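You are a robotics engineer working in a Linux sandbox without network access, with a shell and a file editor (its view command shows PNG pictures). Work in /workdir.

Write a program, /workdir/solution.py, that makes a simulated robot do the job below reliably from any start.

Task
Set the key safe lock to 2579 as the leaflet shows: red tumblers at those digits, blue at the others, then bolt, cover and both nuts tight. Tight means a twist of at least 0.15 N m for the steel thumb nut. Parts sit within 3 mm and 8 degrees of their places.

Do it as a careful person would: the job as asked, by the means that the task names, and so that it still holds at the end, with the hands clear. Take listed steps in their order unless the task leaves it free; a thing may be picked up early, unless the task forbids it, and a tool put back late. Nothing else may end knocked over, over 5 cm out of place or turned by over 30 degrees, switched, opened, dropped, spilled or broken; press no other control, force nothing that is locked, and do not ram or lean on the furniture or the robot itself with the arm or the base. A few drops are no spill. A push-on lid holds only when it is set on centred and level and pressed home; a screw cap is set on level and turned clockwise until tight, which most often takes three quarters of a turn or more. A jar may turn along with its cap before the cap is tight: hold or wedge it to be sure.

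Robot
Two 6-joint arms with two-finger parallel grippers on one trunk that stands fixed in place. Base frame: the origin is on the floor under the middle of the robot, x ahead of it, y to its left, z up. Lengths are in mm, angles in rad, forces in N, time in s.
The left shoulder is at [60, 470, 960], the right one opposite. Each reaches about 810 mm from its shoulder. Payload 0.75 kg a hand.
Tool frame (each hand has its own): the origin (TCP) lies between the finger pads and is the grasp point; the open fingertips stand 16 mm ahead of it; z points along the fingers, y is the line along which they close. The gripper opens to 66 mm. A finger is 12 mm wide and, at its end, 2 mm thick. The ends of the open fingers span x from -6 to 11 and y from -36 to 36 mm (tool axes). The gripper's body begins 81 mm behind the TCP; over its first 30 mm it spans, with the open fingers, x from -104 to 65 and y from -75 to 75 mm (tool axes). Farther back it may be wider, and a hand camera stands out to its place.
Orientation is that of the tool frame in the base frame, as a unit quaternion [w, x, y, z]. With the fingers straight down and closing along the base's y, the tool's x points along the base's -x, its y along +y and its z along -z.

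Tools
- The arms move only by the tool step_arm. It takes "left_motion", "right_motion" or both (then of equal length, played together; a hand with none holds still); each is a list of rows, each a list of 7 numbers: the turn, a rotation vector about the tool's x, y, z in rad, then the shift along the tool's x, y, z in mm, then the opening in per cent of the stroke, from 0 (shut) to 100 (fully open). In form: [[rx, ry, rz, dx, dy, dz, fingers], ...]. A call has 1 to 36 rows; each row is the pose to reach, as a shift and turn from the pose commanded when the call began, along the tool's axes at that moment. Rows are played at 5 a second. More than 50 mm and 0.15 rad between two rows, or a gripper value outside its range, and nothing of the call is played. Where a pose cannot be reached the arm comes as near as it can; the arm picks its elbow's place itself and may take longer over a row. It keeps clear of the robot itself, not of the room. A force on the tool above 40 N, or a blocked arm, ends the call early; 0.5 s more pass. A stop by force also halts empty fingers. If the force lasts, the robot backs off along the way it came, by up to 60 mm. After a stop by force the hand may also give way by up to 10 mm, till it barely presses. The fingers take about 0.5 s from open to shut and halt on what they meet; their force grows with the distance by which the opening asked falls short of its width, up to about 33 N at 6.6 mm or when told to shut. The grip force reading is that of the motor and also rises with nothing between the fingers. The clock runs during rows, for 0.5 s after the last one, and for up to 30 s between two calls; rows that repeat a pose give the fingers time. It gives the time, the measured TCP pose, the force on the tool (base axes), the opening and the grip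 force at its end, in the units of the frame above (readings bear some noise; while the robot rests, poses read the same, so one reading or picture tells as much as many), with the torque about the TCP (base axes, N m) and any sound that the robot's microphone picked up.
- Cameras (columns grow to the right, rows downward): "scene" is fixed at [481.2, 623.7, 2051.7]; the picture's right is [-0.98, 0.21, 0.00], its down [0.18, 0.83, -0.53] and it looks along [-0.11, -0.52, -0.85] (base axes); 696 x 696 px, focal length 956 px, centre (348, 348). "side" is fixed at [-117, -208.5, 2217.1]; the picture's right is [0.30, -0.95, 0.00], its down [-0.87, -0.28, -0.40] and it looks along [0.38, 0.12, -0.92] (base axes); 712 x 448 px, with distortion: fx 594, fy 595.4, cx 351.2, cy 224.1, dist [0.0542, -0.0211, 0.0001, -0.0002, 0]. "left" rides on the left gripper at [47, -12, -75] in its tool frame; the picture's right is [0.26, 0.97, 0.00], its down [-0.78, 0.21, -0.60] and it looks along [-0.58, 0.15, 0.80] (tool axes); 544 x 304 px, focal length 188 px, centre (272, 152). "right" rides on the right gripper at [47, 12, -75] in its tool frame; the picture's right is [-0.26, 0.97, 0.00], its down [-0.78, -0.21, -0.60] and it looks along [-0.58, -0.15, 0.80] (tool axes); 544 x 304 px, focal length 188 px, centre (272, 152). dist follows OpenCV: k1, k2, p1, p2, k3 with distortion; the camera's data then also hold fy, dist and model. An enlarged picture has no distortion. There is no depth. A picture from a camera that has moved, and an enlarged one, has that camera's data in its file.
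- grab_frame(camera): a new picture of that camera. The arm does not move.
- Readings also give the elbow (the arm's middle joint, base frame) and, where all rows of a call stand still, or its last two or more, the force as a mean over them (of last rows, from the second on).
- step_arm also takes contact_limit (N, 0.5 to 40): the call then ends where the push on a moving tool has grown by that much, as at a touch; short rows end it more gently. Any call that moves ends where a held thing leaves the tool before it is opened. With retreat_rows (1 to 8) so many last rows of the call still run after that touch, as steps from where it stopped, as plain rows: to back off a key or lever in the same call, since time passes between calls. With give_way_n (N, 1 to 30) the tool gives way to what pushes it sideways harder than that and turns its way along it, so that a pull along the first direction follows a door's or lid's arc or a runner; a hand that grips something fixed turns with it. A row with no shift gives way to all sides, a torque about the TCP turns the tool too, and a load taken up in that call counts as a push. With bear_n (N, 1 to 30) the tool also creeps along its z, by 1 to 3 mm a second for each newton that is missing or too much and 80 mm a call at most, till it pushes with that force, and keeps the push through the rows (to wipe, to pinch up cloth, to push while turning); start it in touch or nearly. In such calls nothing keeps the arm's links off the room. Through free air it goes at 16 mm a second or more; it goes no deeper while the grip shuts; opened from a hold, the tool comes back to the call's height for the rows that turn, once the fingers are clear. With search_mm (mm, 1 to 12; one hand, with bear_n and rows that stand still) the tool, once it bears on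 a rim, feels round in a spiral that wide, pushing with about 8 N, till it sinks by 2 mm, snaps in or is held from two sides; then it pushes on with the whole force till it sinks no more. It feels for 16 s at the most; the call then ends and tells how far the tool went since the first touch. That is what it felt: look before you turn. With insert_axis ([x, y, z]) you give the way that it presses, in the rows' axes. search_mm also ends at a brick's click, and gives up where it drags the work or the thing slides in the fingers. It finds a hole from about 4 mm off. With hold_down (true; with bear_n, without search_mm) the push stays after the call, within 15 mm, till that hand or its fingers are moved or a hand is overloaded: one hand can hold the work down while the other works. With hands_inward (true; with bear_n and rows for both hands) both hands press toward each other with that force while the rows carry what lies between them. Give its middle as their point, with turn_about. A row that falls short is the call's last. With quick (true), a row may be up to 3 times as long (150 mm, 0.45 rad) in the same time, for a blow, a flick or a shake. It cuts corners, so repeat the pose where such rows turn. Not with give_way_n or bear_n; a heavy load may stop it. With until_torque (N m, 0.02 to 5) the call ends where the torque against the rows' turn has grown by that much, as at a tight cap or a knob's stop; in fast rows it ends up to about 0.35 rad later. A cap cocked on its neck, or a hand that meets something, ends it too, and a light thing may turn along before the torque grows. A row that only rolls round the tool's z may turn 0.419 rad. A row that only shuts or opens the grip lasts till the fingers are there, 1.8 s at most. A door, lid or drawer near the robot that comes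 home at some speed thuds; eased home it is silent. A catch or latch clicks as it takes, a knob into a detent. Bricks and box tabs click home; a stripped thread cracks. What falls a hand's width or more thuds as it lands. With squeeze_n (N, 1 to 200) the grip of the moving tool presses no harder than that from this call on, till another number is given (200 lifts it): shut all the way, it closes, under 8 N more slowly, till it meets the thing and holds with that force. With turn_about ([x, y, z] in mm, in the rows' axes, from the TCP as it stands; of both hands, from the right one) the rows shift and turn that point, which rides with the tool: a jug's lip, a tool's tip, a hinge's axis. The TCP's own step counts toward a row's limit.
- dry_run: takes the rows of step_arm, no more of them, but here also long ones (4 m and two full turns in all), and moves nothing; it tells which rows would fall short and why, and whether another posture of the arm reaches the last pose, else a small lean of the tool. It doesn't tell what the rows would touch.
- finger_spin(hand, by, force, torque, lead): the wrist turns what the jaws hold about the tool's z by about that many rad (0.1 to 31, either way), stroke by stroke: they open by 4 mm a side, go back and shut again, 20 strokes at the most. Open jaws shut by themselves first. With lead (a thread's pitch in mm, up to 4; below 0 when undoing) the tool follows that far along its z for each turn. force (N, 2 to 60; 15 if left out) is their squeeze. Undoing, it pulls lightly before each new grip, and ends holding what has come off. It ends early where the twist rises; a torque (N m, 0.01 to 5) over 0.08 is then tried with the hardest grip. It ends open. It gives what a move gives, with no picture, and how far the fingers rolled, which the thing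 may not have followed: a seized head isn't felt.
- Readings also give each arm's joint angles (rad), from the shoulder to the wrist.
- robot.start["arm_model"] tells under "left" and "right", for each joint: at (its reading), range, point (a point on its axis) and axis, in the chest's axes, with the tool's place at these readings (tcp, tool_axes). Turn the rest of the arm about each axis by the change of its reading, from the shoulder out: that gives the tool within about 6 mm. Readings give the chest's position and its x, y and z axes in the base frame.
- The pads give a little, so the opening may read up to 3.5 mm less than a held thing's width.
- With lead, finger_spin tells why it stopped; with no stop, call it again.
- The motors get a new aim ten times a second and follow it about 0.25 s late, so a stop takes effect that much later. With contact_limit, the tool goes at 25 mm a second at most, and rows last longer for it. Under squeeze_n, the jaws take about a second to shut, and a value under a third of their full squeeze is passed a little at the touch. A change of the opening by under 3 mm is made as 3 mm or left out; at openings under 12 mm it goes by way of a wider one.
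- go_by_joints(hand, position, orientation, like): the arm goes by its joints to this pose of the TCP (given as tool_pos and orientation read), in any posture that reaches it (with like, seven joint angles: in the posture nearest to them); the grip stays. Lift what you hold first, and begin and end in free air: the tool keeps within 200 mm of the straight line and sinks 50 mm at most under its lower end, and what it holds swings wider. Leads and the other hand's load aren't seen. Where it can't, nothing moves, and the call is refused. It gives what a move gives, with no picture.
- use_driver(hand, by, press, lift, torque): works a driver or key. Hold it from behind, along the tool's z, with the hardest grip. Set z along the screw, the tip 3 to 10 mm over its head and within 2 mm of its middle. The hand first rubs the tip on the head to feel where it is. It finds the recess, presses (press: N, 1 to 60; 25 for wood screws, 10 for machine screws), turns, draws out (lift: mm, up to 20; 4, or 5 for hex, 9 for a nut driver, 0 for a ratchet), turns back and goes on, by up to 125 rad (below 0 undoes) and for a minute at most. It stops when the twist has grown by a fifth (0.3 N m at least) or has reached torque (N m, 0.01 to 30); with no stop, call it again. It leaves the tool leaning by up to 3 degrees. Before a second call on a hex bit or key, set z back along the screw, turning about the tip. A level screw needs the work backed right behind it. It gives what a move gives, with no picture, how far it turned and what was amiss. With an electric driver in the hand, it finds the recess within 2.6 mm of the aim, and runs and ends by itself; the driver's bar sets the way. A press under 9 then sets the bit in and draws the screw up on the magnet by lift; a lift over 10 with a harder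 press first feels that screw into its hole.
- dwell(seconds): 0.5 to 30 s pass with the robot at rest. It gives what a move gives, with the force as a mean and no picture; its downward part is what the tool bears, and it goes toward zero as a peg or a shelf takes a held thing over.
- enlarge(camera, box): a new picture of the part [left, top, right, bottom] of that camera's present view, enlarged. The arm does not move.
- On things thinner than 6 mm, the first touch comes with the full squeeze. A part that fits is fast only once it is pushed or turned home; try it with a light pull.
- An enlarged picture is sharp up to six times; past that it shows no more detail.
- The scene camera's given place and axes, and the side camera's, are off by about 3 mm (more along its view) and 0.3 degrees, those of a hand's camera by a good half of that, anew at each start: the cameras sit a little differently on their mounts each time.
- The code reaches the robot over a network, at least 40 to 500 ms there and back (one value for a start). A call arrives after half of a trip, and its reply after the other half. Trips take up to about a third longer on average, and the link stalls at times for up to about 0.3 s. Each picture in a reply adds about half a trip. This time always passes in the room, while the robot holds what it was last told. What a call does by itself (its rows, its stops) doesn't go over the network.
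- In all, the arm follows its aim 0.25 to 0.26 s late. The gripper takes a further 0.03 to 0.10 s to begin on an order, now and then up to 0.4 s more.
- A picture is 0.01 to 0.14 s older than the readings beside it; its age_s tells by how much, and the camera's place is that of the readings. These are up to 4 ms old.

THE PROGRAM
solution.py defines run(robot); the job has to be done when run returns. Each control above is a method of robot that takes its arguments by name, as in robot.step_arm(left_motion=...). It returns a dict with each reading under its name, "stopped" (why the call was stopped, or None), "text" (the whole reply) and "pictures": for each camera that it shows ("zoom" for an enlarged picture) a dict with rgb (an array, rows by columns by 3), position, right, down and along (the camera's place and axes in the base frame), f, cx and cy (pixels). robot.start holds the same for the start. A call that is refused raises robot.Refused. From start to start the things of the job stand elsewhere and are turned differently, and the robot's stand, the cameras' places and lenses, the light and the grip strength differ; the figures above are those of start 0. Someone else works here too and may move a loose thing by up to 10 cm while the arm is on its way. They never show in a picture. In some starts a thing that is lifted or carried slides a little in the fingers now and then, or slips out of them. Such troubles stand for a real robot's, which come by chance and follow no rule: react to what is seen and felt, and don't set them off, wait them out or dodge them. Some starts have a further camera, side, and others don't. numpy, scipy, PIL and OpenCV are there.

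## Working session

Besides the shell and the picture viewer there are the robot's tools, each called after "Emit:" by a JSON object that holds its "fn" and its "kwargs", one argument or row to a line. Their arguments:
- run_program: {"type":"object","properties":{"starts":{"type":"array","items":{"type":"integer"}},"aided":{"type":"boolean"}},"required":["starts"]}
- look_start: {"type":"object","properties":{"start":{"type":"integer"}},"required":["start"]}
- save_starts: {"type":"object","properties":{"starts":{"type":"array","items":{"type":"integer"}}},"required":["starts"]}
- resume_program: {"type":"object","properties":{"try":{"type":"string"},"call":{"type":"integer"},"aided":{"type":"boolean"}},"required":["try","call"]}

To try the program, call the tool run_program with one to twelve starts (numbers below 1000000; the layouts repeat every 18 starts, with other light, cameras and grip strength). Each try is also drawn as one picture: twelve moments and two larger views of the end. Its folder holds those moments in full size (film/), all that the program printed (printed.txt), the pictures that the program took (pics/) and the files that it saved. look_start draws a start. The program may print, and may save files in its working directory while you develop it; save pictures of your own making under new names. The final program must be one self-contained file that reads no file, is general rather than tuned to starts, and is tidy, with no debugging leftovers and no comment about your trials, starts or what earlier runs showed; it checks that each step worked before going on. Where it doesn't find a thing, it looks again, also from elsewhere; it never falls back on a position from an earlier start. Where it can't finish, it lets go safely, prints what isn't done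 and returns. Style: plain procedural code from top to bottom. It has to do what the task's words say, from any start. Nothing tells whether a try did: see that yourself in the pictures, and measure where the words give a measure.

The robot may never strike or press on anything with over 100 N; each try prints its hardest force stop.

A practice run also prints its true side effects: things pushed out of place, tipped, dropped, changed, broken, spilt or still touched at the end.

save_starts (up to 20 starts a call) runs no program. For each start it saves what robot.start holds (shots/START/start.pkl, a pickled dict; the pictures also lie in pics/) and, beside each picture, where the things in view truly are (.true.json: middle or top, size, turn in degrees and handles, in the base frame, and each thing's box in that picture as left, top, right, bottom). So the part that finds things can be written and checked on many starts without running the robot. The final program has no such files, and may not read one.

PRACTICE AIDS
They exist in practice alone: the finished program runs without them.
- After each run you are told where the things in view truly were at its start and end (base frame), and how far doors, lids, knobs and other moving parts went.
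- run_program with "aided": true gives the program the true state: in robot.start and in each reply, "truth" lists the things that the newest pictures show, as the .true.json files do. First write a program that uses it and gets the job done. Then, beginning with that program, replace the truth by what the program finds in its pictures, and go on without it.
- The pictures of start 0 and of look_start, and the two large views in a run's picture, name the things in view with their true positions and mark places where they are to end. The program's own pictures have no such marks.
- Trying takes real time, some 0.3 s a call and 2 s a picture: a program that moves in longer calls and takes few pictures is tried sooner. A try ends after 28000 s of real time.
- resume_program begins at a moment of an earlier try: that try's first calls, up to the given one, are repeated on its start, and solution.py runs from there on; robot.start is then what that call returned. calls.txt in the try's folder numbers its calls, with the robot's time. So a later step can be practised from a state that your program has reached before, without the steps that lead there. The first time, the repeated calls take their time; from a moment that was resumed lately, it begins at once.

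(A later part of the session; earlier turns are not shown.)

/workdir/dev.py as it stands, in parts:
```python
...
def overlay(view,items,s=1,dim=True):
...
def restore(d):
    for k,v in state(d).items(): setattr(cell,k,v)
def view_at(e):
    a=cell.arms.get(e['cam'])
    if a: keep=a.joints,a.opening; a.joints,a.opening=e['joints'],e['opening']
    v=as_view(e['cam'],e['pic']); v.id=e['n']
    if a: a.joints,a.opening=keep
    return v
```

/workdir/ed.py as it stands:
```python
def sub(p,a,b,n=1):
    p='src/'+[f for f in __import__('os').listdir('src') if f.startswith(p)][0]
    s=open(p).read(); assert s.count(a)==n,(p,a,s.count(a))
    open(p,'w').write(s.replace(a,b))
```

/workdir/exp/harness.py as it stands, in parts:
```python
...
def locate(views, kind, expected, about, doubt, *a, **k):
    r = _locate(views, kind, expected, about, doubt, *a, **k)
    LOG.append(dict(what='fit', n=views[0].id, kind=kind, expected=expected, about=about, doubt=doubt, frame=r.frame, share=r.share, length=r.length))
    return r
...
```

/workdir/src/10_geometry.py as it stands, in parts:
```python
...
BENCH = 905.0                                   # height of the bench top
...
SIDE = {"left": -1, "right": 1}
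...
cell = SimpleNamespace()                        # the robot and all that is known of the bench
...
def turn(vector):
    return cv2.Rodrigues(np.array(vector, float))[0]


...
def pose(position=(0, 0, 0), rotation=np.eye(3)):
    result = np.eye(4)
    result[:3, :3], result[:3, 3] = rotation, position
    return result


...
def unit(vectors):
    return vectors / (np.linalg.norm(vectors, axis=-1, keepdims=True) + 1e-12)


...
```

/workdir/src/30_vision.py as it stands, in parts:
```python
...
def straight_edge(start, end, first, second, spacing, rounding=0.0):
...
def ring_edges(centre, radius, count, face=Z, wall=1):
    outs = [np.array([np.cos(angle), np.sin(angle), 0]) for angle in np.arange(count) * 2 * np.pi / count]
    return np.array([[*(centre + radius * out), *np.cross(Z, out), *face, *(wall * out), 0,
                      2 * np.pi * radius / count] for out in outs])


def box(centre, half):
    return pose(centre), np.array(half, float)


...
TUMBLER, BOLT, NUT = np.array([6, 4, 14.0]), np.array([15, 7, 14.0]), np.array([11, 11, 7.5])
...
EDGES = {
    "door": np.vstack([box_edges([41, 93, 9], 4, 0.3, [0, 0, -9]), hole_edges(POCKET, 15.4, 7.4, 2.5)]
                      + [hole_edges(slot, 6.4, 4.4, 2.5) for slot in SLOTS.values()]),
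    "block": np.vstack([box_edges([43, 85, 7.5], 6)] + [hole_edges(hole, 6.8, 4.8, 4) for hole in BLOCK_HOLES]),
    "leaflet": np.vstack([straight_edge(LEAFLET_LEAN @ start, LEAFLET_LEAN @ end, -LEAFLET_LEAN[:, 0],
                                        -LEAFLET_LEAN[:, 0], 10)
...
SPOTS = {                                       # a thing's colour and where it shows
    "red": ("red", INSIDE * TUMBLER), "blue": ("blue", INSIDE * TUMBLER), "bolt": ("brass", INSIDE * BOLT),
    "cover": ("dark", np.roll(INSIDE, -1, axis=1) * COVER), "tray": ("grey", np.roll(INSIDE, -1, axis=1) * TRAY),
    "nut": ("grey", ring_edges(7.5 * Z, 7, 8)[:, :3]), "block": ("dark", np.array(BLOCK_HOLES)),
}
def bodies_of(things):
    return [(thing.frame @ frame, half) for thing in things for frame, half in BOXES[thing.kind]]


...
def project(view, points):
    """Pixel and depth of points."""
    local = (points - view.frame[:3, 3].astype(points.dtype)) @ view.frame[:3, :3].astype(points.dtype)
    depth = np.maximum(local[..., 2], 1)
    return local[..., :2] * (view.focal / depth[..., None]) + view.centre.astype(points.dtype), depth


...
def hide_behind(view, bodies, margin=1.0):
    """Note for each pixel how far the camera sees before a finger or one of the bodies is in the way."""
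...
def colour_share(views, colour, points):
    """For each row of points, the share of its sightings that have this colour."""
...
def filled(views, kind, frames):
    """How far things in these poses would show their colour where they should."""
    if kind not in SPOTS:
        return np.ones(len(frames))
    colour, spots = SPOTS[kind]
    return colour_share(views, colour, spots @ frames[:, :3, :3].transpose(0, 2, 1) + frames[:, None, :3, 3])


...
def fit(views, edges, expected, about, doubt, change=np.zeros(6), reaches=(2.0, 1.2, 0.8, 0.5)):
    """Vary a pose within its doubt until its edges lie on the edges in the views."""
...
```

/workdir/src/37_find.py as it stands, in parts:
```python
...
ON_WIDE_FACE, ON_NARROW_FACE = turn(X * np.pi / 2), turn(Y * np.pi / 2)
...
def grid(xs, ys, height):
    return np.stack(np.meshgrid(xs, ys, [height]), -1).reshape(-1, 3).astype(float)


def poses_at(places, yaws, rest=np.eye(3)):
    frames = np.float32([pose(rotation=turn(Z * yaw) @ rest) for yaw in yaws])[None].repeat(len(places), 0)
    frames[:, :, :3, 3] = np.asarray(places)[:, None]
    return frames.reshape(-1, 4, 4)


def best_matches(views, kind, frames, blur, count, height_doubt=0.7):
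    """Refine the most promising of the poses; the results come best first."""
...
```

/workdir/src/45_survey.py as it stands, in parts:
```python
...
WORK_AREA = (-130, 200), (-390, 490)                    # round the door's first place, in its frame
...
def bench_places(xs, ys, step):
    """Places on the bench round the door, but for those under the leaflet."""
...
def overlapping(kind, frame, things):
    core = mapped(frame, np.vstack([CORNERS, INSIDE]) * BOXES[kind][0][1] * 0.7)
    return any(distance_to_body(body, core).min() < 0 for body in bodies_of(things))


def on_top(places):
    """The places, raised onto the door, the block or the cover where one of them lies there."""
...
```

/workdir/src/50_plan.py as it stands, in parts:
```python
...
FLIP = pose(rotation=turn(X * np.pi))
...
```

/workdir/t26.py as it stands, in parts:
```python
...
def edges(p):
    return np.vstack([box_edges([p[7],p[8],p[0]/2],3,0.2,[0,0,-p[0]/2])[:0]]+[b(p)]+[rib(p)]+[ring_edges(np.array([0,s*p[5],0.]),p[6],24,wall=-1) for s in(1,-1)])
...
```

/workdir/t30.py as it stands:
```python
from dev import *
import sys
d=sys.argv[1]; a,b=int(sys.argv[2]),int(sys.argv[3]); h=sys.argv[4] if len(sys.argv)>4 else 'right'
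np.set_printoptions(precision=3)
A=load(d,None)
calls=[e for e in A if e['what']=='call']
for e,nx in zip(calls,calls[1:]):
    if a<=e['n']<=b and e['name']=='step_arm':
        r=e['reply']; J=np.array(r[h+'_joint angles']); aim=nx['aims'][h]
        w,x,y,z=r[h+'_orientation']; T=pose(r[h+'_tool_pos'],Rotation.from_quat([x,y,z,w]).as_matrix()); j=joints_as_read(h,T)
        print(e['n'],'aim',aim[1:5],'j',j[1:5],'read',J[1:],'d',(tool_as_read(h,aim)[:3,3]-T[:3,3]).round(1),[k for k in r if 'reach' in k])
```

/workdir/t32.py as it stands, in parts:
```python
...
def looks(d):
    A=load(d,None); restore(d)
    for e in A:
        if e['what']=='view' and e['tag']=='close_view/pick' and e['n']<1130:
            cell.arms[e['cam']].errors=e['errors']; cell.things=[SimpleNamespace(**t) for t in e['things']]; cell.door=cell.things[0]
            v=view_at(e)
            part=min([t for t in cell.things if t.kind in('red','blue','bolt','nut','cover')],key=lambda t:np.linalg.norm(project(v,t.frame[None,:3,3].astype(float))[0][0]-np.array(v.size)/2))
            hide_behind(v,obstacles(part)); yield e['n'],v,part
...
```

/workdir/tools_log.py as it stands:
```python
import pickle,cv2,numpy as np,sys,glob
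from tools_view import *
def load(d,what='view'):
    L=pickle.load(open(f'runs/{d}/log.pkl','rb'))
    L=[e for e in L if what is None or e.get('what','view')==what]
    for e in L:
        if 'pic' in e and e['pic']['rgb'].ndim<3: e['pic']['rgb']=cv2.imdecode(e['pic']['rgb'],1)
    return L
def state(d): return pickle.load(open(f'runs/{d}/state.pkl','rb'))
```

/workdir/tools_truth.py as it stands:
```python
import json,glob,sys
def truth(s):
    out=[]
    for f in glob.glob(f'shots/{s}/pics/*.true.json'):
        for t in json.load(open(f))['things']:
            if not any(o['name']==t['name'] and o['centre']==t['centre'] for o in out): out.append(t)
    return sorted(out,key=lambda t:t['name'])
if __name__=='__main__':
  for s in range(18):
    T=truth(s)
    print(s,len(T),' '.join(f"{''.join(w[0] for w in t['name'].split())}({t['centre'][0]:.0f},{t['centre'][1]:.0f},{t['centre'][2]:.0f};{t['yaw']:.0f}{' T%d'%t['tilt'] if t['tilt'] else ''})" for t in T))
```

```bash
cd /workdir; python t30.py 020_start40 876 901 left; echo; python t30.py 020_start31 845 863 right; python t30.py 020_start41 744 753 right; python - <<'E'
from dev import *
A=load('020_start41',None)
for e in A:
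    if e['what']=='call' and e['n'] in (751,):
        print(np.array(e['args']['right_motion']).round(2)); print(e['reply']['text'])
E
```

```text
876 aim [0.811 0.564 0.039 1.705] j [0.839 0.525 0.033 1.72 ] read [0.841 0.    0.52  0.033 1.723 0.244] d [-1.9  2.2  4.1] []
877 aim [0.811 0.564 0.039 1.705] j [0.83  0.544 0.034 1.711] read [ 0.831  0.     0.543  0.035  1.712 -2.386] d [-0.8  1.6  4.7] []
878 aim [0.811 0.564 0.039 1.705] j [0.833 0.539 0.034 1.717] read [ 0.831  0.     0.545  0.035  1.712 -2.782] d [-0.7  1.3  4.8] []
881 aim [0.811 0.564 0.039 1.705] j [0.83  0.54  0.034 1.718] read [ 0.833  0.     0.536  0.035  1.719 -2.784] d [-0.2  1.   3.6] []
882 aim [0.811 0.564 0.039 1.705] j [0.831 0.524 0.035 1.726] read [0.836 0.    0.518 0.037 1.728 2.761] d [-0.9  1.4 -0.4] []
884 aim [0.814 0.564 0.039 1.705] j [0.831 0.527 0.035 1.724] read [0.836 0.    0.52  0.037 1.726 2.761] d [-1.   1.4 -1.4] []
885 aim [0.816 0.564 0.039 1.705] j [0.834 0.533 0.036 1.719] read [0.836 0.    0.531 0.037 1.719 2.761] d [-1.1  1.5  0.5] []
887 aim [0.816 0.564 0.039 1.705] j [0.831 0.541 0.036 1.713] read [0.833 0.    0.541 0.037 1.712 2.761] d [-1.1  1.3  1.3] []
888 aim [0.816 0.564 0.039 1.705] j [0.845 0.514 0.036 1.731] read [0.845 0.    0.515 0.035 1.73  0.131] d [-1.3  1.7  1.2] []
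889 aim [0.816 0.564 0.039 1.705] j [0.834 0.538 0.034 1.717] read [ 0.836  0.     0.536  0.033  1.717 -2.512] d [-0.8  1.3  2.3] []
890 aim [0.816 0.564 0.039 1.705] j [0.837 0.533 0.035 1.72 ] read [ 0.838  0.     0.532  0.035  1.719 -2.779] d [-0.9  1.3  2.3] []
893 aim [0.816 0.564 0.039 1.705] j [0.836 0.531 0.032 1.723] read [ 0.84   0.     0.525  0.033  1.724 -2.78 ] d [-0.7  1.1  1. ] []
894 aim [0.816 0.564 0.039 1.705] j [0.835 0.541 0.034 1.716] read [0.84  0.    0.534 0.033 1.719 2.759] d [-1.7  0.3  3.9] []
896 aim [0.737 0.564 0.039 1.705] j [0.785 0.538 0.036 1.72 ] read [0.787 0.    0.534 0.035 1.719 2.765] d [-2.6  1.5 19.1] []
897 aim [0.805 0.507 0.039 1.74 ] j [0.824 0.478 0.036 1.755] read [0.82  0.    0.487 0.037 1.749 2.758] d [-1.1  0.8  1.7] []
898 aim [0.819 0.507 0.039 1.74 ] j [0.821 0.499 0.037 1.743] read [0.826 0.    0.49  0.037 1.747 2.758] d [-0.8  0.  -1.9] []

846 aim [0.788 0.495 0.114 1.544] j [0.815 0.501 0.118 1.542] read [0.819 0.    0.497 0.119 1.543 1.944] d [-1.4 -0.5 18.6] []
847 aim [0.848 0.455 0.115 1.574] j [0.85  0.439 0.116 1.584] read [0.855 0.    0.431 0.119 1.588 1.953] d [-0.9  0.9 -3.6] []
848 aim [0.848 0.455 0.118 1.576] j [0.853 0.447 0.123 1.581] read [0.857 0.    0.442 0.124 1.583 1.951] d [-0.3  0.3  0.5] []
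849 aim [0.848 0.455 0.116 1.571] j [0.856 0.428 0.119 1.588] read [0.859 0.    0.426 0.12  1.588 1.948] d [-0.4  0.5 -3.5] []
850 aim [0.861 0.455 0.116 1.571] j [0.858 0.462 0.118 1.567] read [0.86  0.    0.459 0.12  1.567 1.948] d [-0.5  0.8 -0.1] []
851 aim [0.871 0.455 0.116 1.571] j [0.861 0.461 0.12  1.567] read [0.864 0.    0.457 0.119 1.567 1.948] d [-0.5  0.8 -3.8] []
852 aim [0.878 0.455 0.116 1.571] j [0.866 0.461 0.116 1.568] read [0.869 0.    0.456 0.119 1.569 1.948] d [-0.6  1.2 -5.4] []
853 aim [0.883 0.455 0.116 1.571] j [0.882 0.442 0.12  1.582] read [0.883 0.    0.44  0.12  1.581 1.948] d [ 0.1  0.8 -4.5] []
854 aim [0.885 0.455 0.116 1.571] j [0.888 0.441 0.12  1.578] read [0.894 0.    0.433 0.12  1.581 1.948] d [-0.7  0.3 -2.5] []
856 aim [0.811 0.455 0.116 1.571] j [0.866 0.407 0.121 1.6  ] read [0.86  0.    0.422 0.12  1.59  1.95 ] d [-2.1 -1.2 18.4] []
857 aim [0.857 0.439 0.117 1.577] j [0.88  0.449 0.121 1.57 ] read [0.881 0.    0.449 0.122 1.569 1.953] d [-0.6 -0.5 17. ] []
858 aim [0.844 0.425 0.116 1.589] j [0.852 0.407 0.118 1.603] read [0.853 0.    0.407 0.12  1.6   1.946] d [ 0.1  0.6 -0.9] []
859 aim [0.848 0.437 0.118 1.581] j [0.855 0.439 0.119 1.579] read [0.859 0.    0.435 0.12  1.58  1.948] d [-0.5 -0.1  4.5] []
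860 aim [0.861 0.437 0.118 1.581] j [0.866 0.437 0.119 1.581] read [0.866 0.    0.438 0.12  1.58  1.948] d [-0.5  0.1  2.5] []
861 aim [0.873 0.437 0.118 1.581] j [0.861 0.451 0.121 1.572] read [0.867 0.    0.442 0.122 1.576 1.948] d [-0.1  0.4 -3.4] []
744 aim [ 0.849  0.595 -0.146  1.561] j [ 0.846  0.606 -0.154  1.555] read [ 0.845  0.     0.607 -0.154  1.552  0.969] d [0.1 0.5 1.1] []
745 aim [ 0.845  0.595 -0.146  1.561] j [ 0.847  0.603 -0.155  1.558] read [ 0.85   0.     0.599 -0.154  1.56   0.967] d [0.1 0.8 3.5] []
746 aim [ 0.845  0.595 -0.146  1.561] j [ 0.848  0.601 -0.157  1.56 ] read [ 0.852  0.     0.597 -0.157  1.562  0.967] d [-0.1  1.1  3.9] []
747 aim [ 0.769  0.595 -0.146  1.561] j [ 0.811  0.597 -0.157  1.558] read [ 0.812  0.     0.599 -0.157  1.555  0.967] d [-1.8 -0.4 25.2] []
748 aim [ 0.769  0.595 -0.146  1.561] j [ 0.809  0.598 -0.157  1.559] read [ 0.81   0.     0.6   -0.157  1.557  0.967] d [-1.6 -0.2 24.7] []
751 aim [ 0.663  0.835 -0.101  1.496] j [ 0.663  0.835 -0.101  1.496] read [ 0.667  0.     0.831 -0.099  1.499  0.702] d [ 0. -0.  0.] []
752 aim [ 0.663  0.835 -0.101  1.496] j [ 0.674  0.816 -0.1    1.504] read [ 0.674  0.     0.817 -0.101  1.501  0.709] d [ 1.  -4.2  0.2] []
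753 aim [ 0.417  1.265 -0.473  2.004] j [ 0.457  1.246 -0.465  2.003] read [ 0.459  0.     1.244 -0.464  2.005  0.199] d [-1.4 -8.2 12.1] []
[[   0.     -0.      0.      0.      0.      0.     75.76]
 [   0.     -0.      0.      0.      0.      0.     75.76]
 [   0.02    0.03   -0.09  -15.42  -31.33   -0.08   75.76]
 [   0.03    0.06   -0.18  -26.95  -64.33   -0.41   75.76]
 [   0.04    0.1    -0.27  -34.41  -98.5    -0.95   75.76]
 [   0.04    0.13   -0.36  -37.69 -133.35   -1.64   75.76]
 [   0.03    0.17   -0.44  -36.75 -168.37   -2.41   75.76]
 [   0.02    0.2    -0.52  -31.61 -203.05   -3.17   75.76]
 [  -0.      0.24   -0.6   -22.35 -236.9    -3.85   75.76]
 [  -0.03    0.26   -0.68   -9.11 -269.45   -4.33   75.76]
 [  -0.03    0.26   -0.68   -9.11 -269.45   -4.33   75.76]
 [  -0.03    0.26   -0.68   -9.11 -269.45   -4.33   75.76]
 [  -0.03    0.26   -0.68   -9.11 -269.45   -4.33   75.76]]
time: 1434.3
left_tool_pos: [252.7, 473.4, 1096.8]
left_orientation: [-0.002, 0.005, 1.0, -0.001]
left_wrist_force: [-0.3, 0.9, 0.3]
left_wrist_torque: [0.0, -0.05, 0.01]
left_opening: 18.8
left_grasp_force: 0.0
left_joint angles: [-0.021, -0.538, 0.0, 1.948, 0.002, 1.737, -0.031]
left_elbow: [-43.0, 468.0, 1247.9]
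right_tool_pos: [468.0, -85.4, 984.5]
right_orientation: [0.088, -0.044, 0.995, 0.013]
right_wrist_force: [-19.5, -17.1, -8.4]
right_wrist_torque: [0.23, -0.23, 0.06]
right_opening: 49.9
right_grasp_force: 0.0
right_joint angles: [0.791, 0.667, 0.0, 0.831, -0.099, 1.499, 0.702]
right_elbow: [223.0, -305.0, 1159.1]
right joints allow a turn about the tool's z of: [2.269, -3.665]
chest position: [-0.0, -0.0, 960.0]
chest axes: [[1.0, -0.0002, 0.0], [0.0002, 1.0, -0.0001], [0.0, 0.0001, 1.0]]
stops so far: 1, the hardest at 40 N
stopped in row 6 (right hand): the force on the tool passed its limit at 40 N (the readings are from after the stop); the commanded pose is now the measured one
```

```bash
cd /workdir; grep -l "left the tool" runs/*/trace.txt; cat show.py; python - <<'E'
from dev import *
A=load('020_start40',None)
for e in A:
    if e['what']=='view' and 798<e['n']<830: print(e['n'],e['tag'],e['cam'],[(t['name'],t['centre'],t['size'],t['yaw']) for t in e['truth'] if 'nut' in t['name']])
E
```

```text
runs/020_start40/trace.txt
from dev import *
import sys
d=sys.argv[1]; ns=list(map(int,sys.argv[2:]))
A=load(d,None); ims=[];lab=[]
try: restore(d)
except Exception: pass
for e in A:
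    if e['what']=='view' and abs(e['n']) in map(abs,ns):
        if e['cam'] in SIDE: cell.arms[e['cam']].errors=e['errors']
        v=view_at(e); F=[f for f in A if f['what']=='fit' and f['n']==e['n']]
        ims.append(overlay(v,[(f['kind'],f['frame']) for f in F] if e['n'] in ns else [],dim=False)); lab.append('%d %s'%(e['n'],e['tag']))
sheet(ims,3,labels=lab)
805 close_view/pick right [('steel thumb nut', [409.0, -168.0, 916.0], [23.0, 22.0, 15.0], -56.0), ('steel thumb nut', [366.0, -306.0, 912.0], [23.0, 22.0, 15.0], 118.0)]
808 tour/survey right [('steel thumb nut', [409.0, -168.0, 916.0], [23.0, 22.0, 15.0], -56.0), ('steel thumb nut', [366.0, -306.0, 912.0], [23.0, 22.0, 15.0], 118.0)]
811 tour/survey right [('steel thumb nut', [409.0, -168.0, 916.0], [23.0, 22.0, 15.0], -56.0), ('steel thumb nut', [366.0, -306.0, 912.0], [23.0, 22.0, 15.0], 118.0)]
815 tour/survey right [('steel thumb nut', [409.0, -168.0, 916.0], [23.0, 22.0, 15.0], -56.0), ('steel thumb nut', [366.0, -306.0, 912.0], [23.0, 22.0, 15.0], 118.0)]
817 tour/survey right [('steel thumb nut', [409.0, -168.0, 916.0], [23.0, 22.0, 15.0], -56.0), ('steel thumb nut', [366.0, -306.0, 912.0], [23.0, 22.0, 15.0], 118.0)]
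821 close_view/pick right [('steel thumb nut', [409.0, -168.0, 916.0], [23.0, 22.0, 15.0], -56.0), ('steel thumb nut', [366.0, -306.0, 912.0], [23.0, 22.0, 15.0], 118.0)]
```

```bash
cd /workdir; python show.py 020_start40 805 -805 -808 -811 -815 -817 -788
```

```text
(no output)
```

View /workdir/v/a.png

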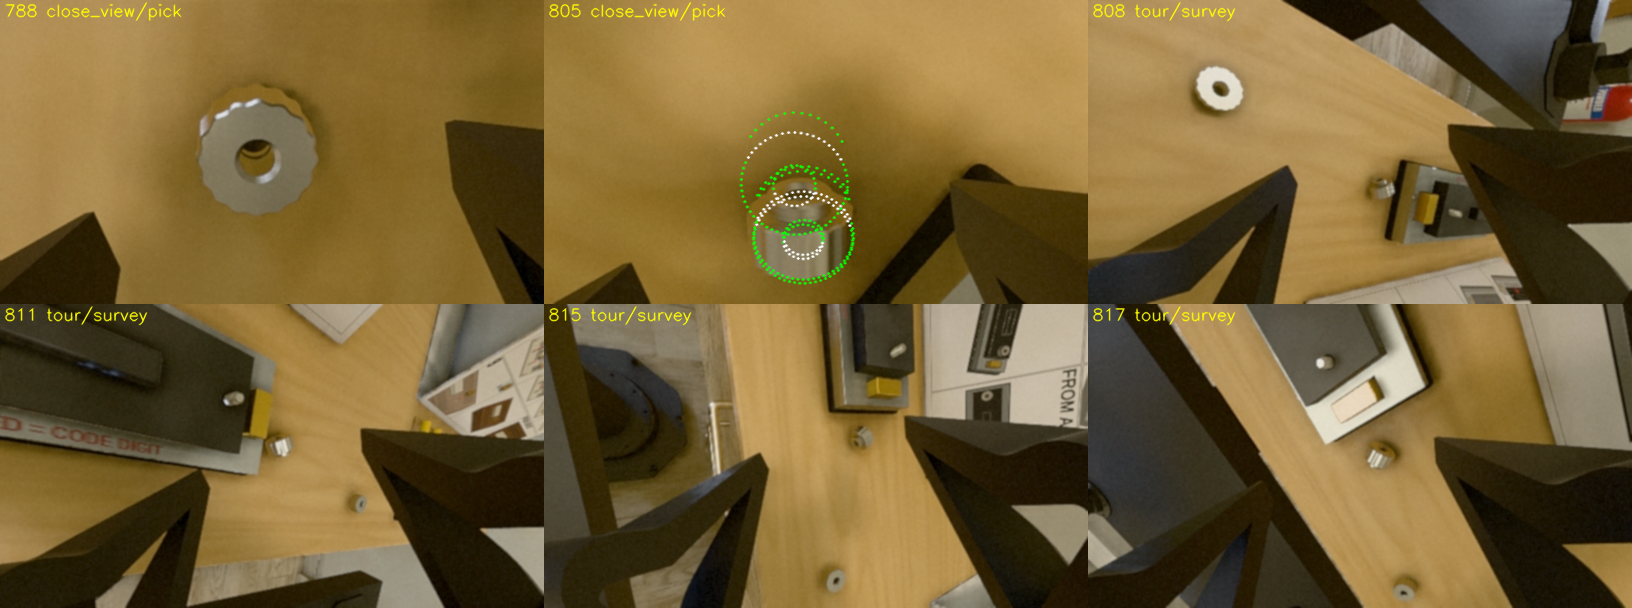

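```bash
cd /workdir; cat > t40.py <<'E'
from dev import *
d='020_start40'; A=load(d,None); restore(d)
V={}
for e in A:
    if e['what']=='view' and e['n'] in (805,808,811,815,817):
        cell.arms[e['cam']].errors=e['errors']; V[e['n']]=view_at(e)
E_=np.vstack([ring_edges(7.5 * Z, 10.68, 56), ring_edges(-3.3 * Z, 11.2, 40, -Z), ring_edges(7.5 * Z, 4.25, 24, wall=-1), ring_edges(-7.5*Z,7,28,-Z), ring_edges(-7.5*Z,3.5,16,-Z,-1)])
EDGES['nut']=E_
v=V[805]; hide_behind(v,[])
off=cell.door.frame[:3,3]-[423,-46,933]
c=np.array([409,-168,916.2])+off; print(c)
fr=poses_at(c+grid(np.arange(-6,7,1.),np.arange(-6,7,1.),0),np.arange(0,6.28,.1),ON_WIDE_FACE)
SP=SPOTS.pop('nut')
ms=best_matches([v],'nut',fr,1.0,5)
for m in ms: print(m.score,m.share,m.length,m.frame[:3,3]-c,m.frame[:3,2])
F=ms[0].frame
ims=[]
for n,v in V.items():
    hide_behind(v,[])
    u=project(v,F[:3,3])[0]; r=int(22*v.focal/project(v,F[:3,3])[1]); s=330/(2*r)
    for items in ([],[('nut',F)]):
        im=overlay(v,items,s,dim=False); a,b=int(max(0,u[1]*s-165)),int(max(0,u[0]*s-165)); ims.append(cv2.resize(im[a:a+330,b:b+330],(330,330)))
    g=(v.colours['grey']*255).astype(np.uint8); g=cv2.resize(np.dstack([g]*3),None,fx=s,fy=s); ims.append(cv2.resize(g[a:a+330,b:b+330],(330,330)))
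W=np.vstack([np.hstack(ims[k::3]) for k in range(3)]); cv2.imwrite('v/a.png',W[...,::-1])
E
python t40.py
```

```text
[ 413.15 -159.59  916.2 ]
0.32378741118074195 0.6670728770641932 102.56739015282534 [ 3.85  1.17 -0.1 ] [-0.82 -0.57  0.  ]
0.3169049719608191 0.6473140127988938 115.57246174131079 [ 0.99 -0.7  -0.29] [ 0.83  0.56 -0.  ]
0.2495423195578835 0.5361665693058136 95.0855376486511 [ 0.88 -2.31  0.36] [ 0.9   0.44 -0.  ]
0.20530347578364647 0.40934195254641687 42.604858371308154 [ 1.67 -0.75 -0.22] [ 0.41 -0.91  0.  ]
0.09902025281285945 0.5856680743030035 60.73895396590437 [ 6.67 -1.82 -0.07] [-0.52  0.86 -0.  ]
```

View /workdir/v/a.png

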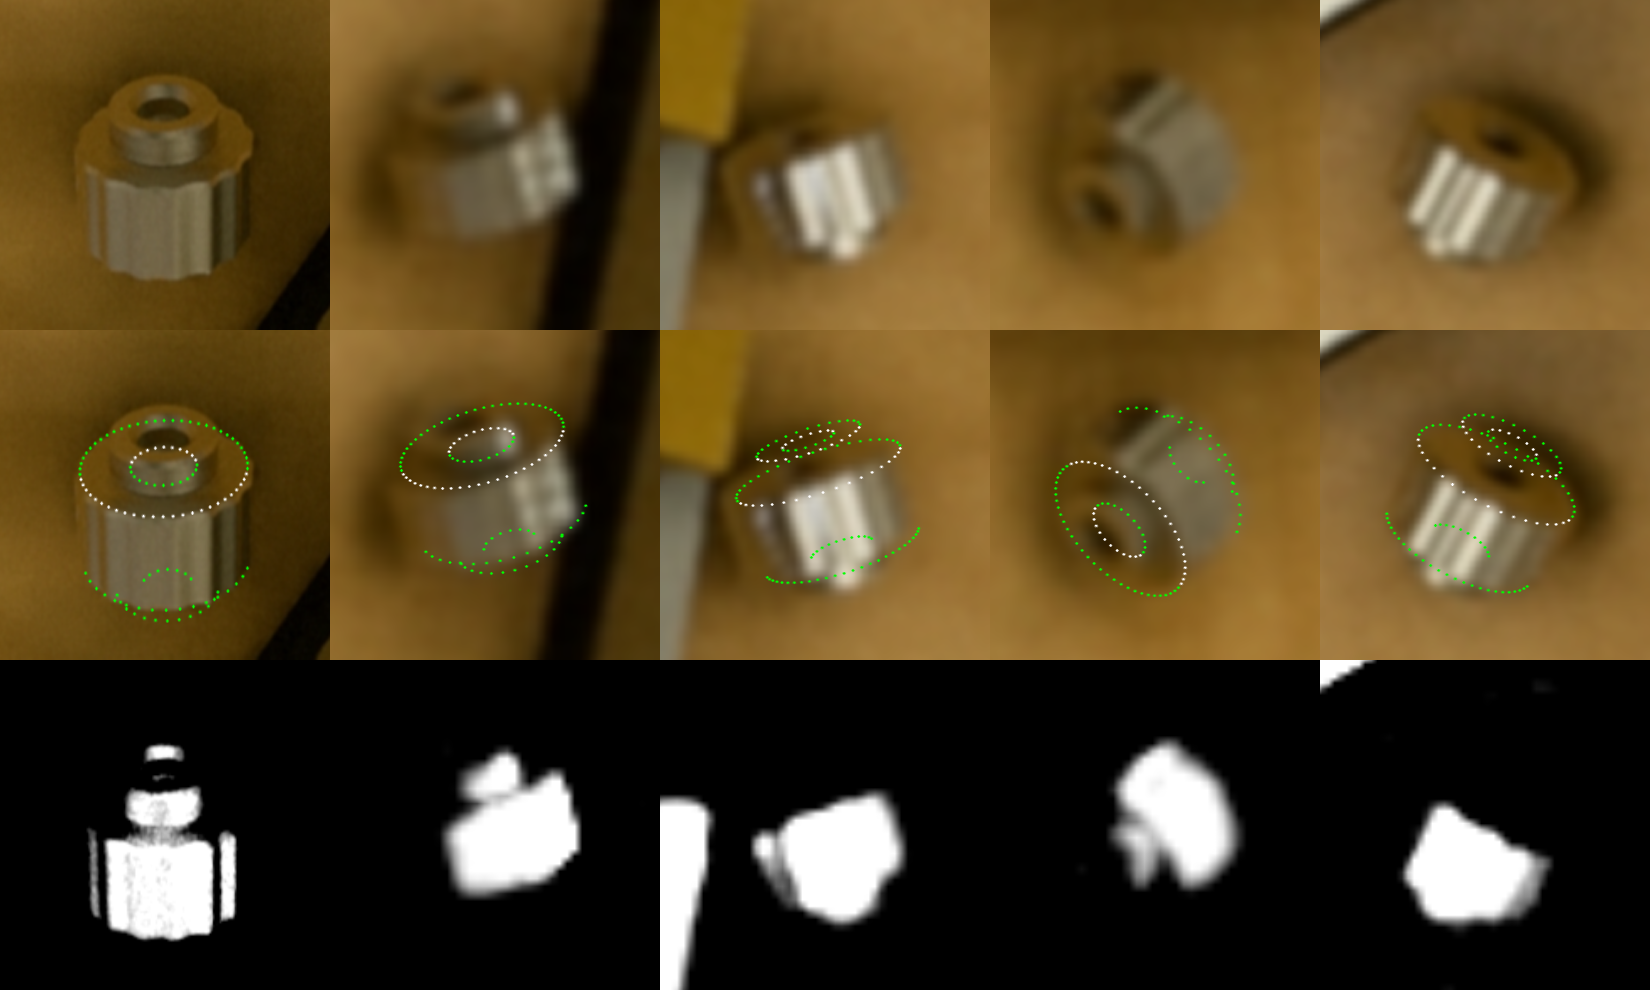

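```bash
cd /workdir; rm -rf old/src_3; cp -r src old/src_3; python - <<'E'
from ed import sub
sub('30','''                      ring_edges(7.5 * Z, 4.25, 24, wall=-1)]),''','''                      ring_edges(7.5 * Z, 4.25, 24, wall=0), ring_edges(-7.5 * Z, 6.8, 28, -Z, 0),
                      ring_edges(-7.5 * Z, 3.4, 16, -Z, 0)]),''')
sub('30','''"nut": [box([0, 0, 0], [10, 10, 7.5])],''','''"nut": [box([0, 0, 0], NUT)],''')
sub('30','''    colour, spots = SPOTS[kind]
    return colour_share(views, colour, spots @ frames[:, :3, :3].transpose(0, 2, 1) + frames[:, None, :3, 3])''','''    colour, spots = SPOTS[kind]
    turns = np.eye(3) if kind == "nut" else frames[:, :3, :3].transpose(0, 2, 1)     # steel is grey where it faces up
    return colour_share(views, colour, spots @ turns + frames[:, None, :3, 3])''')
sub('37','''RESTS = {"red": (np.eye(3), ON_WIDE_FACE, ON_NARROW_FACE), "blue": (np.eye(3), ON_WIDE_FACE, ON_NARROW_FACE),
         "bolt": (np.eye(3), ON_WIDE_FACE, ON_NARROW_FACE)}
''','''FLIP = pose(rotation=turn(X * np.pi))
PEGS = ("red", "blue", "bolt")
RESTS = {"nut": (np.eye(3), ON_NARROW_FACE, FLIP[:3, :3]),
         **dict.fromkeys(PEGS, (np.eye(3), ON_WIDE_FACE, ON_NARROW_FACE))}
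''')
sub('37','''def resting_poses(views''','''def yaws_for(kind, rest, step):
    """The turns about the vertical that give a resting thing all of its looks."""
    if kind == "nut":
        return [0] if abs(rest[2, 2]) > 0.9 else np.arange(0, 2 * np.pi, step)
    return np.arange(0, np.pi, step)


def resting_poses(views''')
sub('37','''    yaws = np.arange(0, np.pi, min(0.26, 1.3 * step / half[:2].max())) if kind != "nut" else [0]
''','')
sub('37','''frames.append(poses_at(centres, yaws, rest))''','''frames.append(poses_at(centres, yaws_for(kind, rest, min(0.26, 1.3 * step / half[:2].max())), rest))''')
sub('50','''FLIP = pose(rotation=turn(X * np.pi))
''','')
sub('50','''seen_end_on and part.kind in RESTS''','''seen_end_on and part.kind in PEGS''')
sub('60','''turned_over = part.kind in RESTS''','''turned_over = part.kind in PEGS''')
sub('70','''(part.kind in RESTS)''','''(part.kind in PEGS)''')
E
cat > t41.py <<'E'
from dev import *
import sys,time
d='020_start40'; A=load(d,None); restore(d)
def trace(*a): print(*a)
V={}
for e in A:
    if e['what']=='view' and e['n']>800 and e['cam'] in SIDE and (e['tag'].startswith('tour/survey') or e['n']==805):
        cell.arms[e['cam']].errors=e['errors']; V[e['n']]=e
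print(list(V))
cell.things=[t for t in cell.things if t.kind!='nut']
off=cell.door.frame[:3,3]-[423,-46,933]
c=np.array([409,-168,916.2])+off
def test(ns,xs,ys,step=2):
    views=[view_at(V[n]) for n in ns]
    for v in views: hide_behind(v,bodies_of(cell.things))
    t=time.time(); fr=resting_poses(views,'nut',on_top(bench_places(xs,ys,step)),step)
    ms=best_matches(views,'nut',fr,max(2,.7*step),10)
    print(ns,len(fr),round(time.time()-t,1))
    for m in ms: print('  %.2f %.2f'%(m.score,m.share),m.frame[:3,3]-c,m.frame[:3,2],overlapping('nut',m.frame,cell.things))
test([808,811,815,817],(-140,80),(-290,-20))
ns=[n for n in V if 915<n<=966]; test(ns,*WORK_AREA)
ns=[n for n in V if 966<n<=1015]; test(ns,*WORK_AREA)
v=view_at(V[805]); hide_behind(v,bodies_of(cell.things))
places=np.array([c[0],c[1],BENCH])+grid(*[np.arange(-9,9.1,1.5)]*2,0)
for g in best_matches([v],'nut',resting_poses([v],'nut',places,1.5),.9,6):
    m=locate([v],'nut',g.frame,pose(g.frame[:3,3]),[2.5, 2.5, 1, 0.006, 0.006, 0.08],1.0,6)
    print('%.2f %.2f %.2f'%(g.score,g.share,m.share),m.length,m.frame[:3,3]-c,m.frame[:3,2],filled([v],'nut',m.frame[None]))
E
python t41.py
```

```text
[805, 808, 811, 815, 817, 907, 909, 913, 915, 921, 924, 926, 930, 932, 936, 939, 941, 945, 948, 950, 955, 957, 960, 963, 966, 970, 973, 975, 979, 981, 985, 988, 990, 994, 997, 999, 1004, 1006, 1009, 1012, 1015, 1019, 1022, 1024, 1028, 1030, 1034, 1037, 1039, 1043, 1046, 1048, 1053, 1055, 1058, 1061, 1064]
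[808, 811, 815, 817] 59245 2.0
  0.62 0.92 [ -42.51 -139.87   -5.68] [0. 0. 1.] False
  0.45 0.77 [ -42.56 -140.24   -2.4 ] [-0.  0. -1.] False
  0.22 0.67 [-18.66  64.39  27.54] [-1.   -0.01  0.  ] True
  0.19 0.78 [ 2.31  0.15 -4.19] [ 0. -0.  1.] False
  0.16 0.76 [-18.73  72.51  27.7 ] [-1. -0.  0.] True
  0.14 0.73 [ 2.22  0.01 -4.01] [-0.  0. -1.] False
  0.13 0.65 [50.02 65.55 27.49] [-0.99  0.16 -0.  ] False
  0.13 0.74 [-22.95  67.24  27.47] [ 1.   -0.02 -0.  ] False
  0.11 0.73 [-18.74  82.3   27.64] [-1.    0.01  0.  ] True
  -0.00 0.70 [-15.8   69.7   27.91] [ 1.   -0.01 -0.  ] True
[921, 924, 926, 930, 932, 936, 939, 941, 945, 948, 950, 955, 957, 960, 963, 966] 155058 17.4
  0.26 0.64 [ 52.2  131.64  28.  ] [-1.    0.07  0.  ] False
  0.25 0.64 [ 51.96 108.85  28.18] [-0.99  0.14 -0.  ] False
  0.25 0.70 [ 55.12 142.57  28.08] [-1.    0.03  0.  ] False
  0.25 0.74 [ 51.04 145.78  27.77] [ 1.   -0.09  0.  ] False
  0.23 0.63 [ 54.25 150.79  28.19] [-1.    0.06  0.  ] False
  0.23 0.61 [ 51.94 132.14  27.02] [ 0.99 -0.15  0.  ] False
  0.23 0.76 [ 50.   161.51  27.98] [-1.    0.07 -0.  ] False
  0.19 0.69 [ 52.02 168.85  27.39] [ 0.98 -0.21 -0.  ] False
  0.18 0.71 [ 50.27 166.26  28.17] [-0.96 -0.27  0.  ] False
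  0.16 0.71 [ 52.34 160.52  27.41] [ 0.97 -0.22 -0.  ] False
[970, 973, 975, 979, 981, 985, 988, 990, 994, 997, 999, 1004, 1006, 1009, 1012, 1015] 152330 15.8
  0.26 0.70 [ 51.32 156.96  27.37] [ 0.98 -0.18  0.  ] False
  0.26 0.73 [ 51.51 141.62  28.06] [-0.99  0.11 -0.  ] False
  0.25 0.72 [ 50.14 135.73  28.02] [-1.   0.1 -0. ] False
  0.24 0.73 [ 49.69 159.68  27.75] [-1.    0.04  0.  ] False
  0.23 0.69 [ 52.48 164.97  27.66] [ 0.99 -0.12 -0.  ] False
  0.22 0.65 [ 54.28 152.41  28.16] [-1.    0.02  0.  ] False
  0.22 0.63 [ 54.12 167.27  27.49] [-1.    0.02  0.  ] False
  0.22 0.77 [ 49.85 127.6   27.23] [-1.   -0.01  0.  ] False
  0.21 0.61 [51.76 96.89 27.69] [-0.99  0.17 -0.  ] False
  0.19 0.72 [ 52.38 147.    27.44] [ 0.98 -0.22  0.  ] False
0.24 0.60 0.64 104.98305050396063 [ 1.05 -0.58 -0.91] [0.84 0.54 0.  ] [0.64]
0.22 0.62 0.62 101.88858174017469 [ 1.   -0.61 -0.8 ] [0.84 0.54 0.  ] [0.64]
0.16 0.72 0.71 88.14822787109904 [ 4.03  1.22 -0.38] [-0.83 -0.56  0.  ] [0.5]
0.15 0.43 0.45 71.20195349886009 [ 5.36  1.31 -3.93] [-0.  0. -1.] [0.62]
0.12 0.42 0.62 102.0254654200811 [ 0.94 -0.66 -0.67] [0.85 0.53 0.  ] [0.64]
0.09 0.45 0.47 57.088722501733386 [ 3.15  0.7  -3.96] [-0. -0.  1.] [0.62]
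```

```bash
cd /workdir; python - <<'E'
from ed import sub
sub('30','''def box(centre, half):''','''def knurl_edges():
    """The ridges on a nut's side. Their short normals let them count only where they face the camera well."""
    outs = ring_edges(0 * Z, 1, 16)[:, :3]
    return np.vstack([straight_edge(10.8 * out - 3.3 * Z, 10.8 * out + 7.5 * Z, 0.14 * out, 0.14 * out, 1.5)
                      for out in outs])


def box(centre, half):''')
sub('30','''ring_edges(-7.5 * Z, 3.4, 16, -Z, 0)]),''','''ring_edges(-7.5 * Z, 3.4, 16, -Z, 0), knurl_edges()]),''')
sub('30','''sight = (view.frame[:3, 3].astype(np.float32) - places) @ frames[part, :3, :3]''','''sight = unit(view.frame[:3, 3].astype(np.float32) - places) @ frames[part, :3, :3]''')
sub('30','''sight @ edges[:, 9:12].T)[:, 0] > 0''','''sight @ edges[:, 9:12].T)[:, 0] > 0.1''')
E
python t41.py
```

```text
[805, 808, 811, 815, 817, 907, 909, 913, 915, 921, 924, 926, 930, 932, 936, 939, 941, 945, 948, 950, 955, 957, 960, 963, 966, 970, 973, 975, 979, 981, 985, 988, 990, 994, 997, 999, 1004, 1006, 1009, 1012, 1015, 1019, 1022, 1024, 1028, 1030, 1034, 1037, 1039, 1043, 1046, 1048, 1053, 1055, 1058, 1061, 1064]
[808, 811, 815, 817] 59245 2.3
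  0.58 0.89 [ -42.52 -139.87   -5.68] [0. 0. 1.] False
  0.39 0.77 [ -42.56 -140.25   -2.37] [-0.  0. -1.] False
  0.17 0.78 [ 2.31  0.15 -4.19] [ 0. -0.  1.] False
  0.15 0.88 [ 0.58 -0.36 -0.33] [0.81 0.59 0.  ] False
  0.13 0.73 [ 2.22  0.01 -4.01] [-0.  0. -1.] False
  0.10 0.89 [ 3.82  2.2  -0.64] [-0.81 -0.59 -0.  ] False
  0.05 0.39 [-111.86 -152.37    0.17] [-1.    0.08  0.  ] False
  0.04 0.20 [-113.51 -168.96   -0.17] [ 0.99 -0.16 -0.  ] False
  0.03 0.60 [ -44.05 -134.06   -0.54] [ 0.38  0.92 -0.  ] False
  -0.02 0.31 [-116.98 -155.29    0.19] [ 0.98 -0.2  -0.  ] False
[921, 924, 926, 930, 932, 936, 939, 941, 945, 948, 950, 955, 957, 960, 963, 966] 155058 15.5
  0.20 0.75 [ 1.49 -0.62 -3.93] [-0.  0.  1.] False
  0.18 0.77 [ 2.89 -1.94 -3.41] [ 0.  0. -1.] False
  0.17 0.83 [ 0.33  0.28 -0.66] [ 0.8  0.6 -0. ] False
  0.14 0.74 [ 13.78 199.24  42.62] [ 0. -0.  1.] False
  0.13 0.72 [ 13.7  200.04  45.15] [-0.01  1.    0.  ] False
  0.12 0.72 [ 13.21 195.84  45.19] [-0.16 -0.99  0.  ] False
  0.12 0.85 [ 3.41  2.31 -0.92] [-0.8 -0.6  0. ] False
  0.10 0.54 [114.74 -43.99   0.45] [1. 0. 0.] True
  0.09 0.64 [ 12.27 200.55  45.9 ] [ 0.29 -0.96  0.  ] False
  -0.03 0.55 [103.19 497.18  -0.04] [ 0.22 -0.98 -0.  ] True
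[970, 973, 975, 979, 981, 985, 988, 990, 994, 997, 999, 1004, 1006, 1009, 1012, 1015] 152330 12.7
  0.18 0.75 [ 2.29 -0.43 -3.79] [ 0. -0.  1.] False
  0.18 0.71 [ 0.5  -0.01 -3.12] [-0.  0. -1.] False
  0.17 0.84 [ 0.63  0.07 -0.48] [ 0.81  0.59 -0.  ] False
  0.13 0.67 [ 13.54 198.39  45.92] [-0.11  0.99  0.  ] False
  0.11 0.53 [114.84 -44.24   0.03] [ 1. -0.  0.] True
  0.10 0.63 [ 12.56 200.52  46.21] [ 0.31 -0.95  0.  ] False
  0.09 0.74 [ 13.43 199.15  42.12] [-0. -0.  1.] False
  0.09 0.71 [ 13.67 195.84  44.69] [-0.18 -0.98 -0.  ] False
  0.04 0.52 [ 54.41 102.46  28.62] [ 1.   -0.02  0.  ] False
  -0.14 0.54 [ 121.42 -241.87   -0.08] [ 0.11  0.99 -0.  ] True
0.16 0.54 0.55 108.19689399150968 [ 1.01 -0.62 -0.8 ] [0.84 0.54 0.  ] [0.64]
0.15 0.50 0.56 111.0175953954828 [ 0.97 -0.63 -0.74] [0.84 0.54 0.  ] [0.64]
0.11 0.43 0.43 69.90941252138316 [ 5.31  1.21 -4.03] [ 0.  0. -1.] [0.64]
0.09 0.67 0.65 101.77502401154831 [ 4.    1.2  -0.36] [-0.83 -0.56  0.  ] [0.5]
0.09 0.44 0.57 111.71222252187069 [ 0.97 -0.66 -0.7 ] [0.85 0.53 0.  ] [0.64]
0.05 0.45 0.47 56.537073791728034 [ 3.16  0.64 -3.93] [-0.  0.  1.] [0.63]
```

```bash
cd /workdir; cat > t42.py <<'E'
from dev import *
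d='020_start40'; A=load(d,None); restore(d)
for e in A:
    if e['what']=='view' and e['n']==805: cell.arms[e['cam']].errors=e['errors']; v=view_at(e)
hide_behind(v,[])
off=cell.door.frame[:3,3]-[423,-46,933]
c=np.array([409,-168,916.2])+off
ims=[]
for p,a in (([1,-.6,-.5],.57),([4,1.2,-.3],.6+np.pi)):
    F=pose(c+p,turn(Z*a)@ON_NARROW_FACE)
    m=fit([v],EDGES['nut'],F,pose(F[:3,3]),np.array([2,2,1,.02,.02,.1])); print(m.share,m.length,m.change); F=m.frame
    u=project(v,F[:3,3])[0]; s=4
    im=overlay(v,[('nut',F)],s,dim=False); a,b=int(max(0,u[1]*s-300)),int(max(0,u[0]*s-280)); ims.append(im[a:a+600,b:b+560])
im=overlay(v,[],s,dim=False); ims.append(np.clip(im[a:a+600,b:b+560]*1.8,0,255).astype(np.uint8))
h=min(i.shape[0] for i in ims)
cv2.imwrite('v/a.png',np.hstack([i[:h] for i in ims])[...,::-1])
E
python t42.py
```

```text
0.6430069376080239 126.55501506223689 [-0.17 -0.15  0.12  0.01 -0.02  0.01]
0.6436953121232724 100.4910850139562 [-0.09 -0.04  0.03 -0.    0.01 -0.  ]
```

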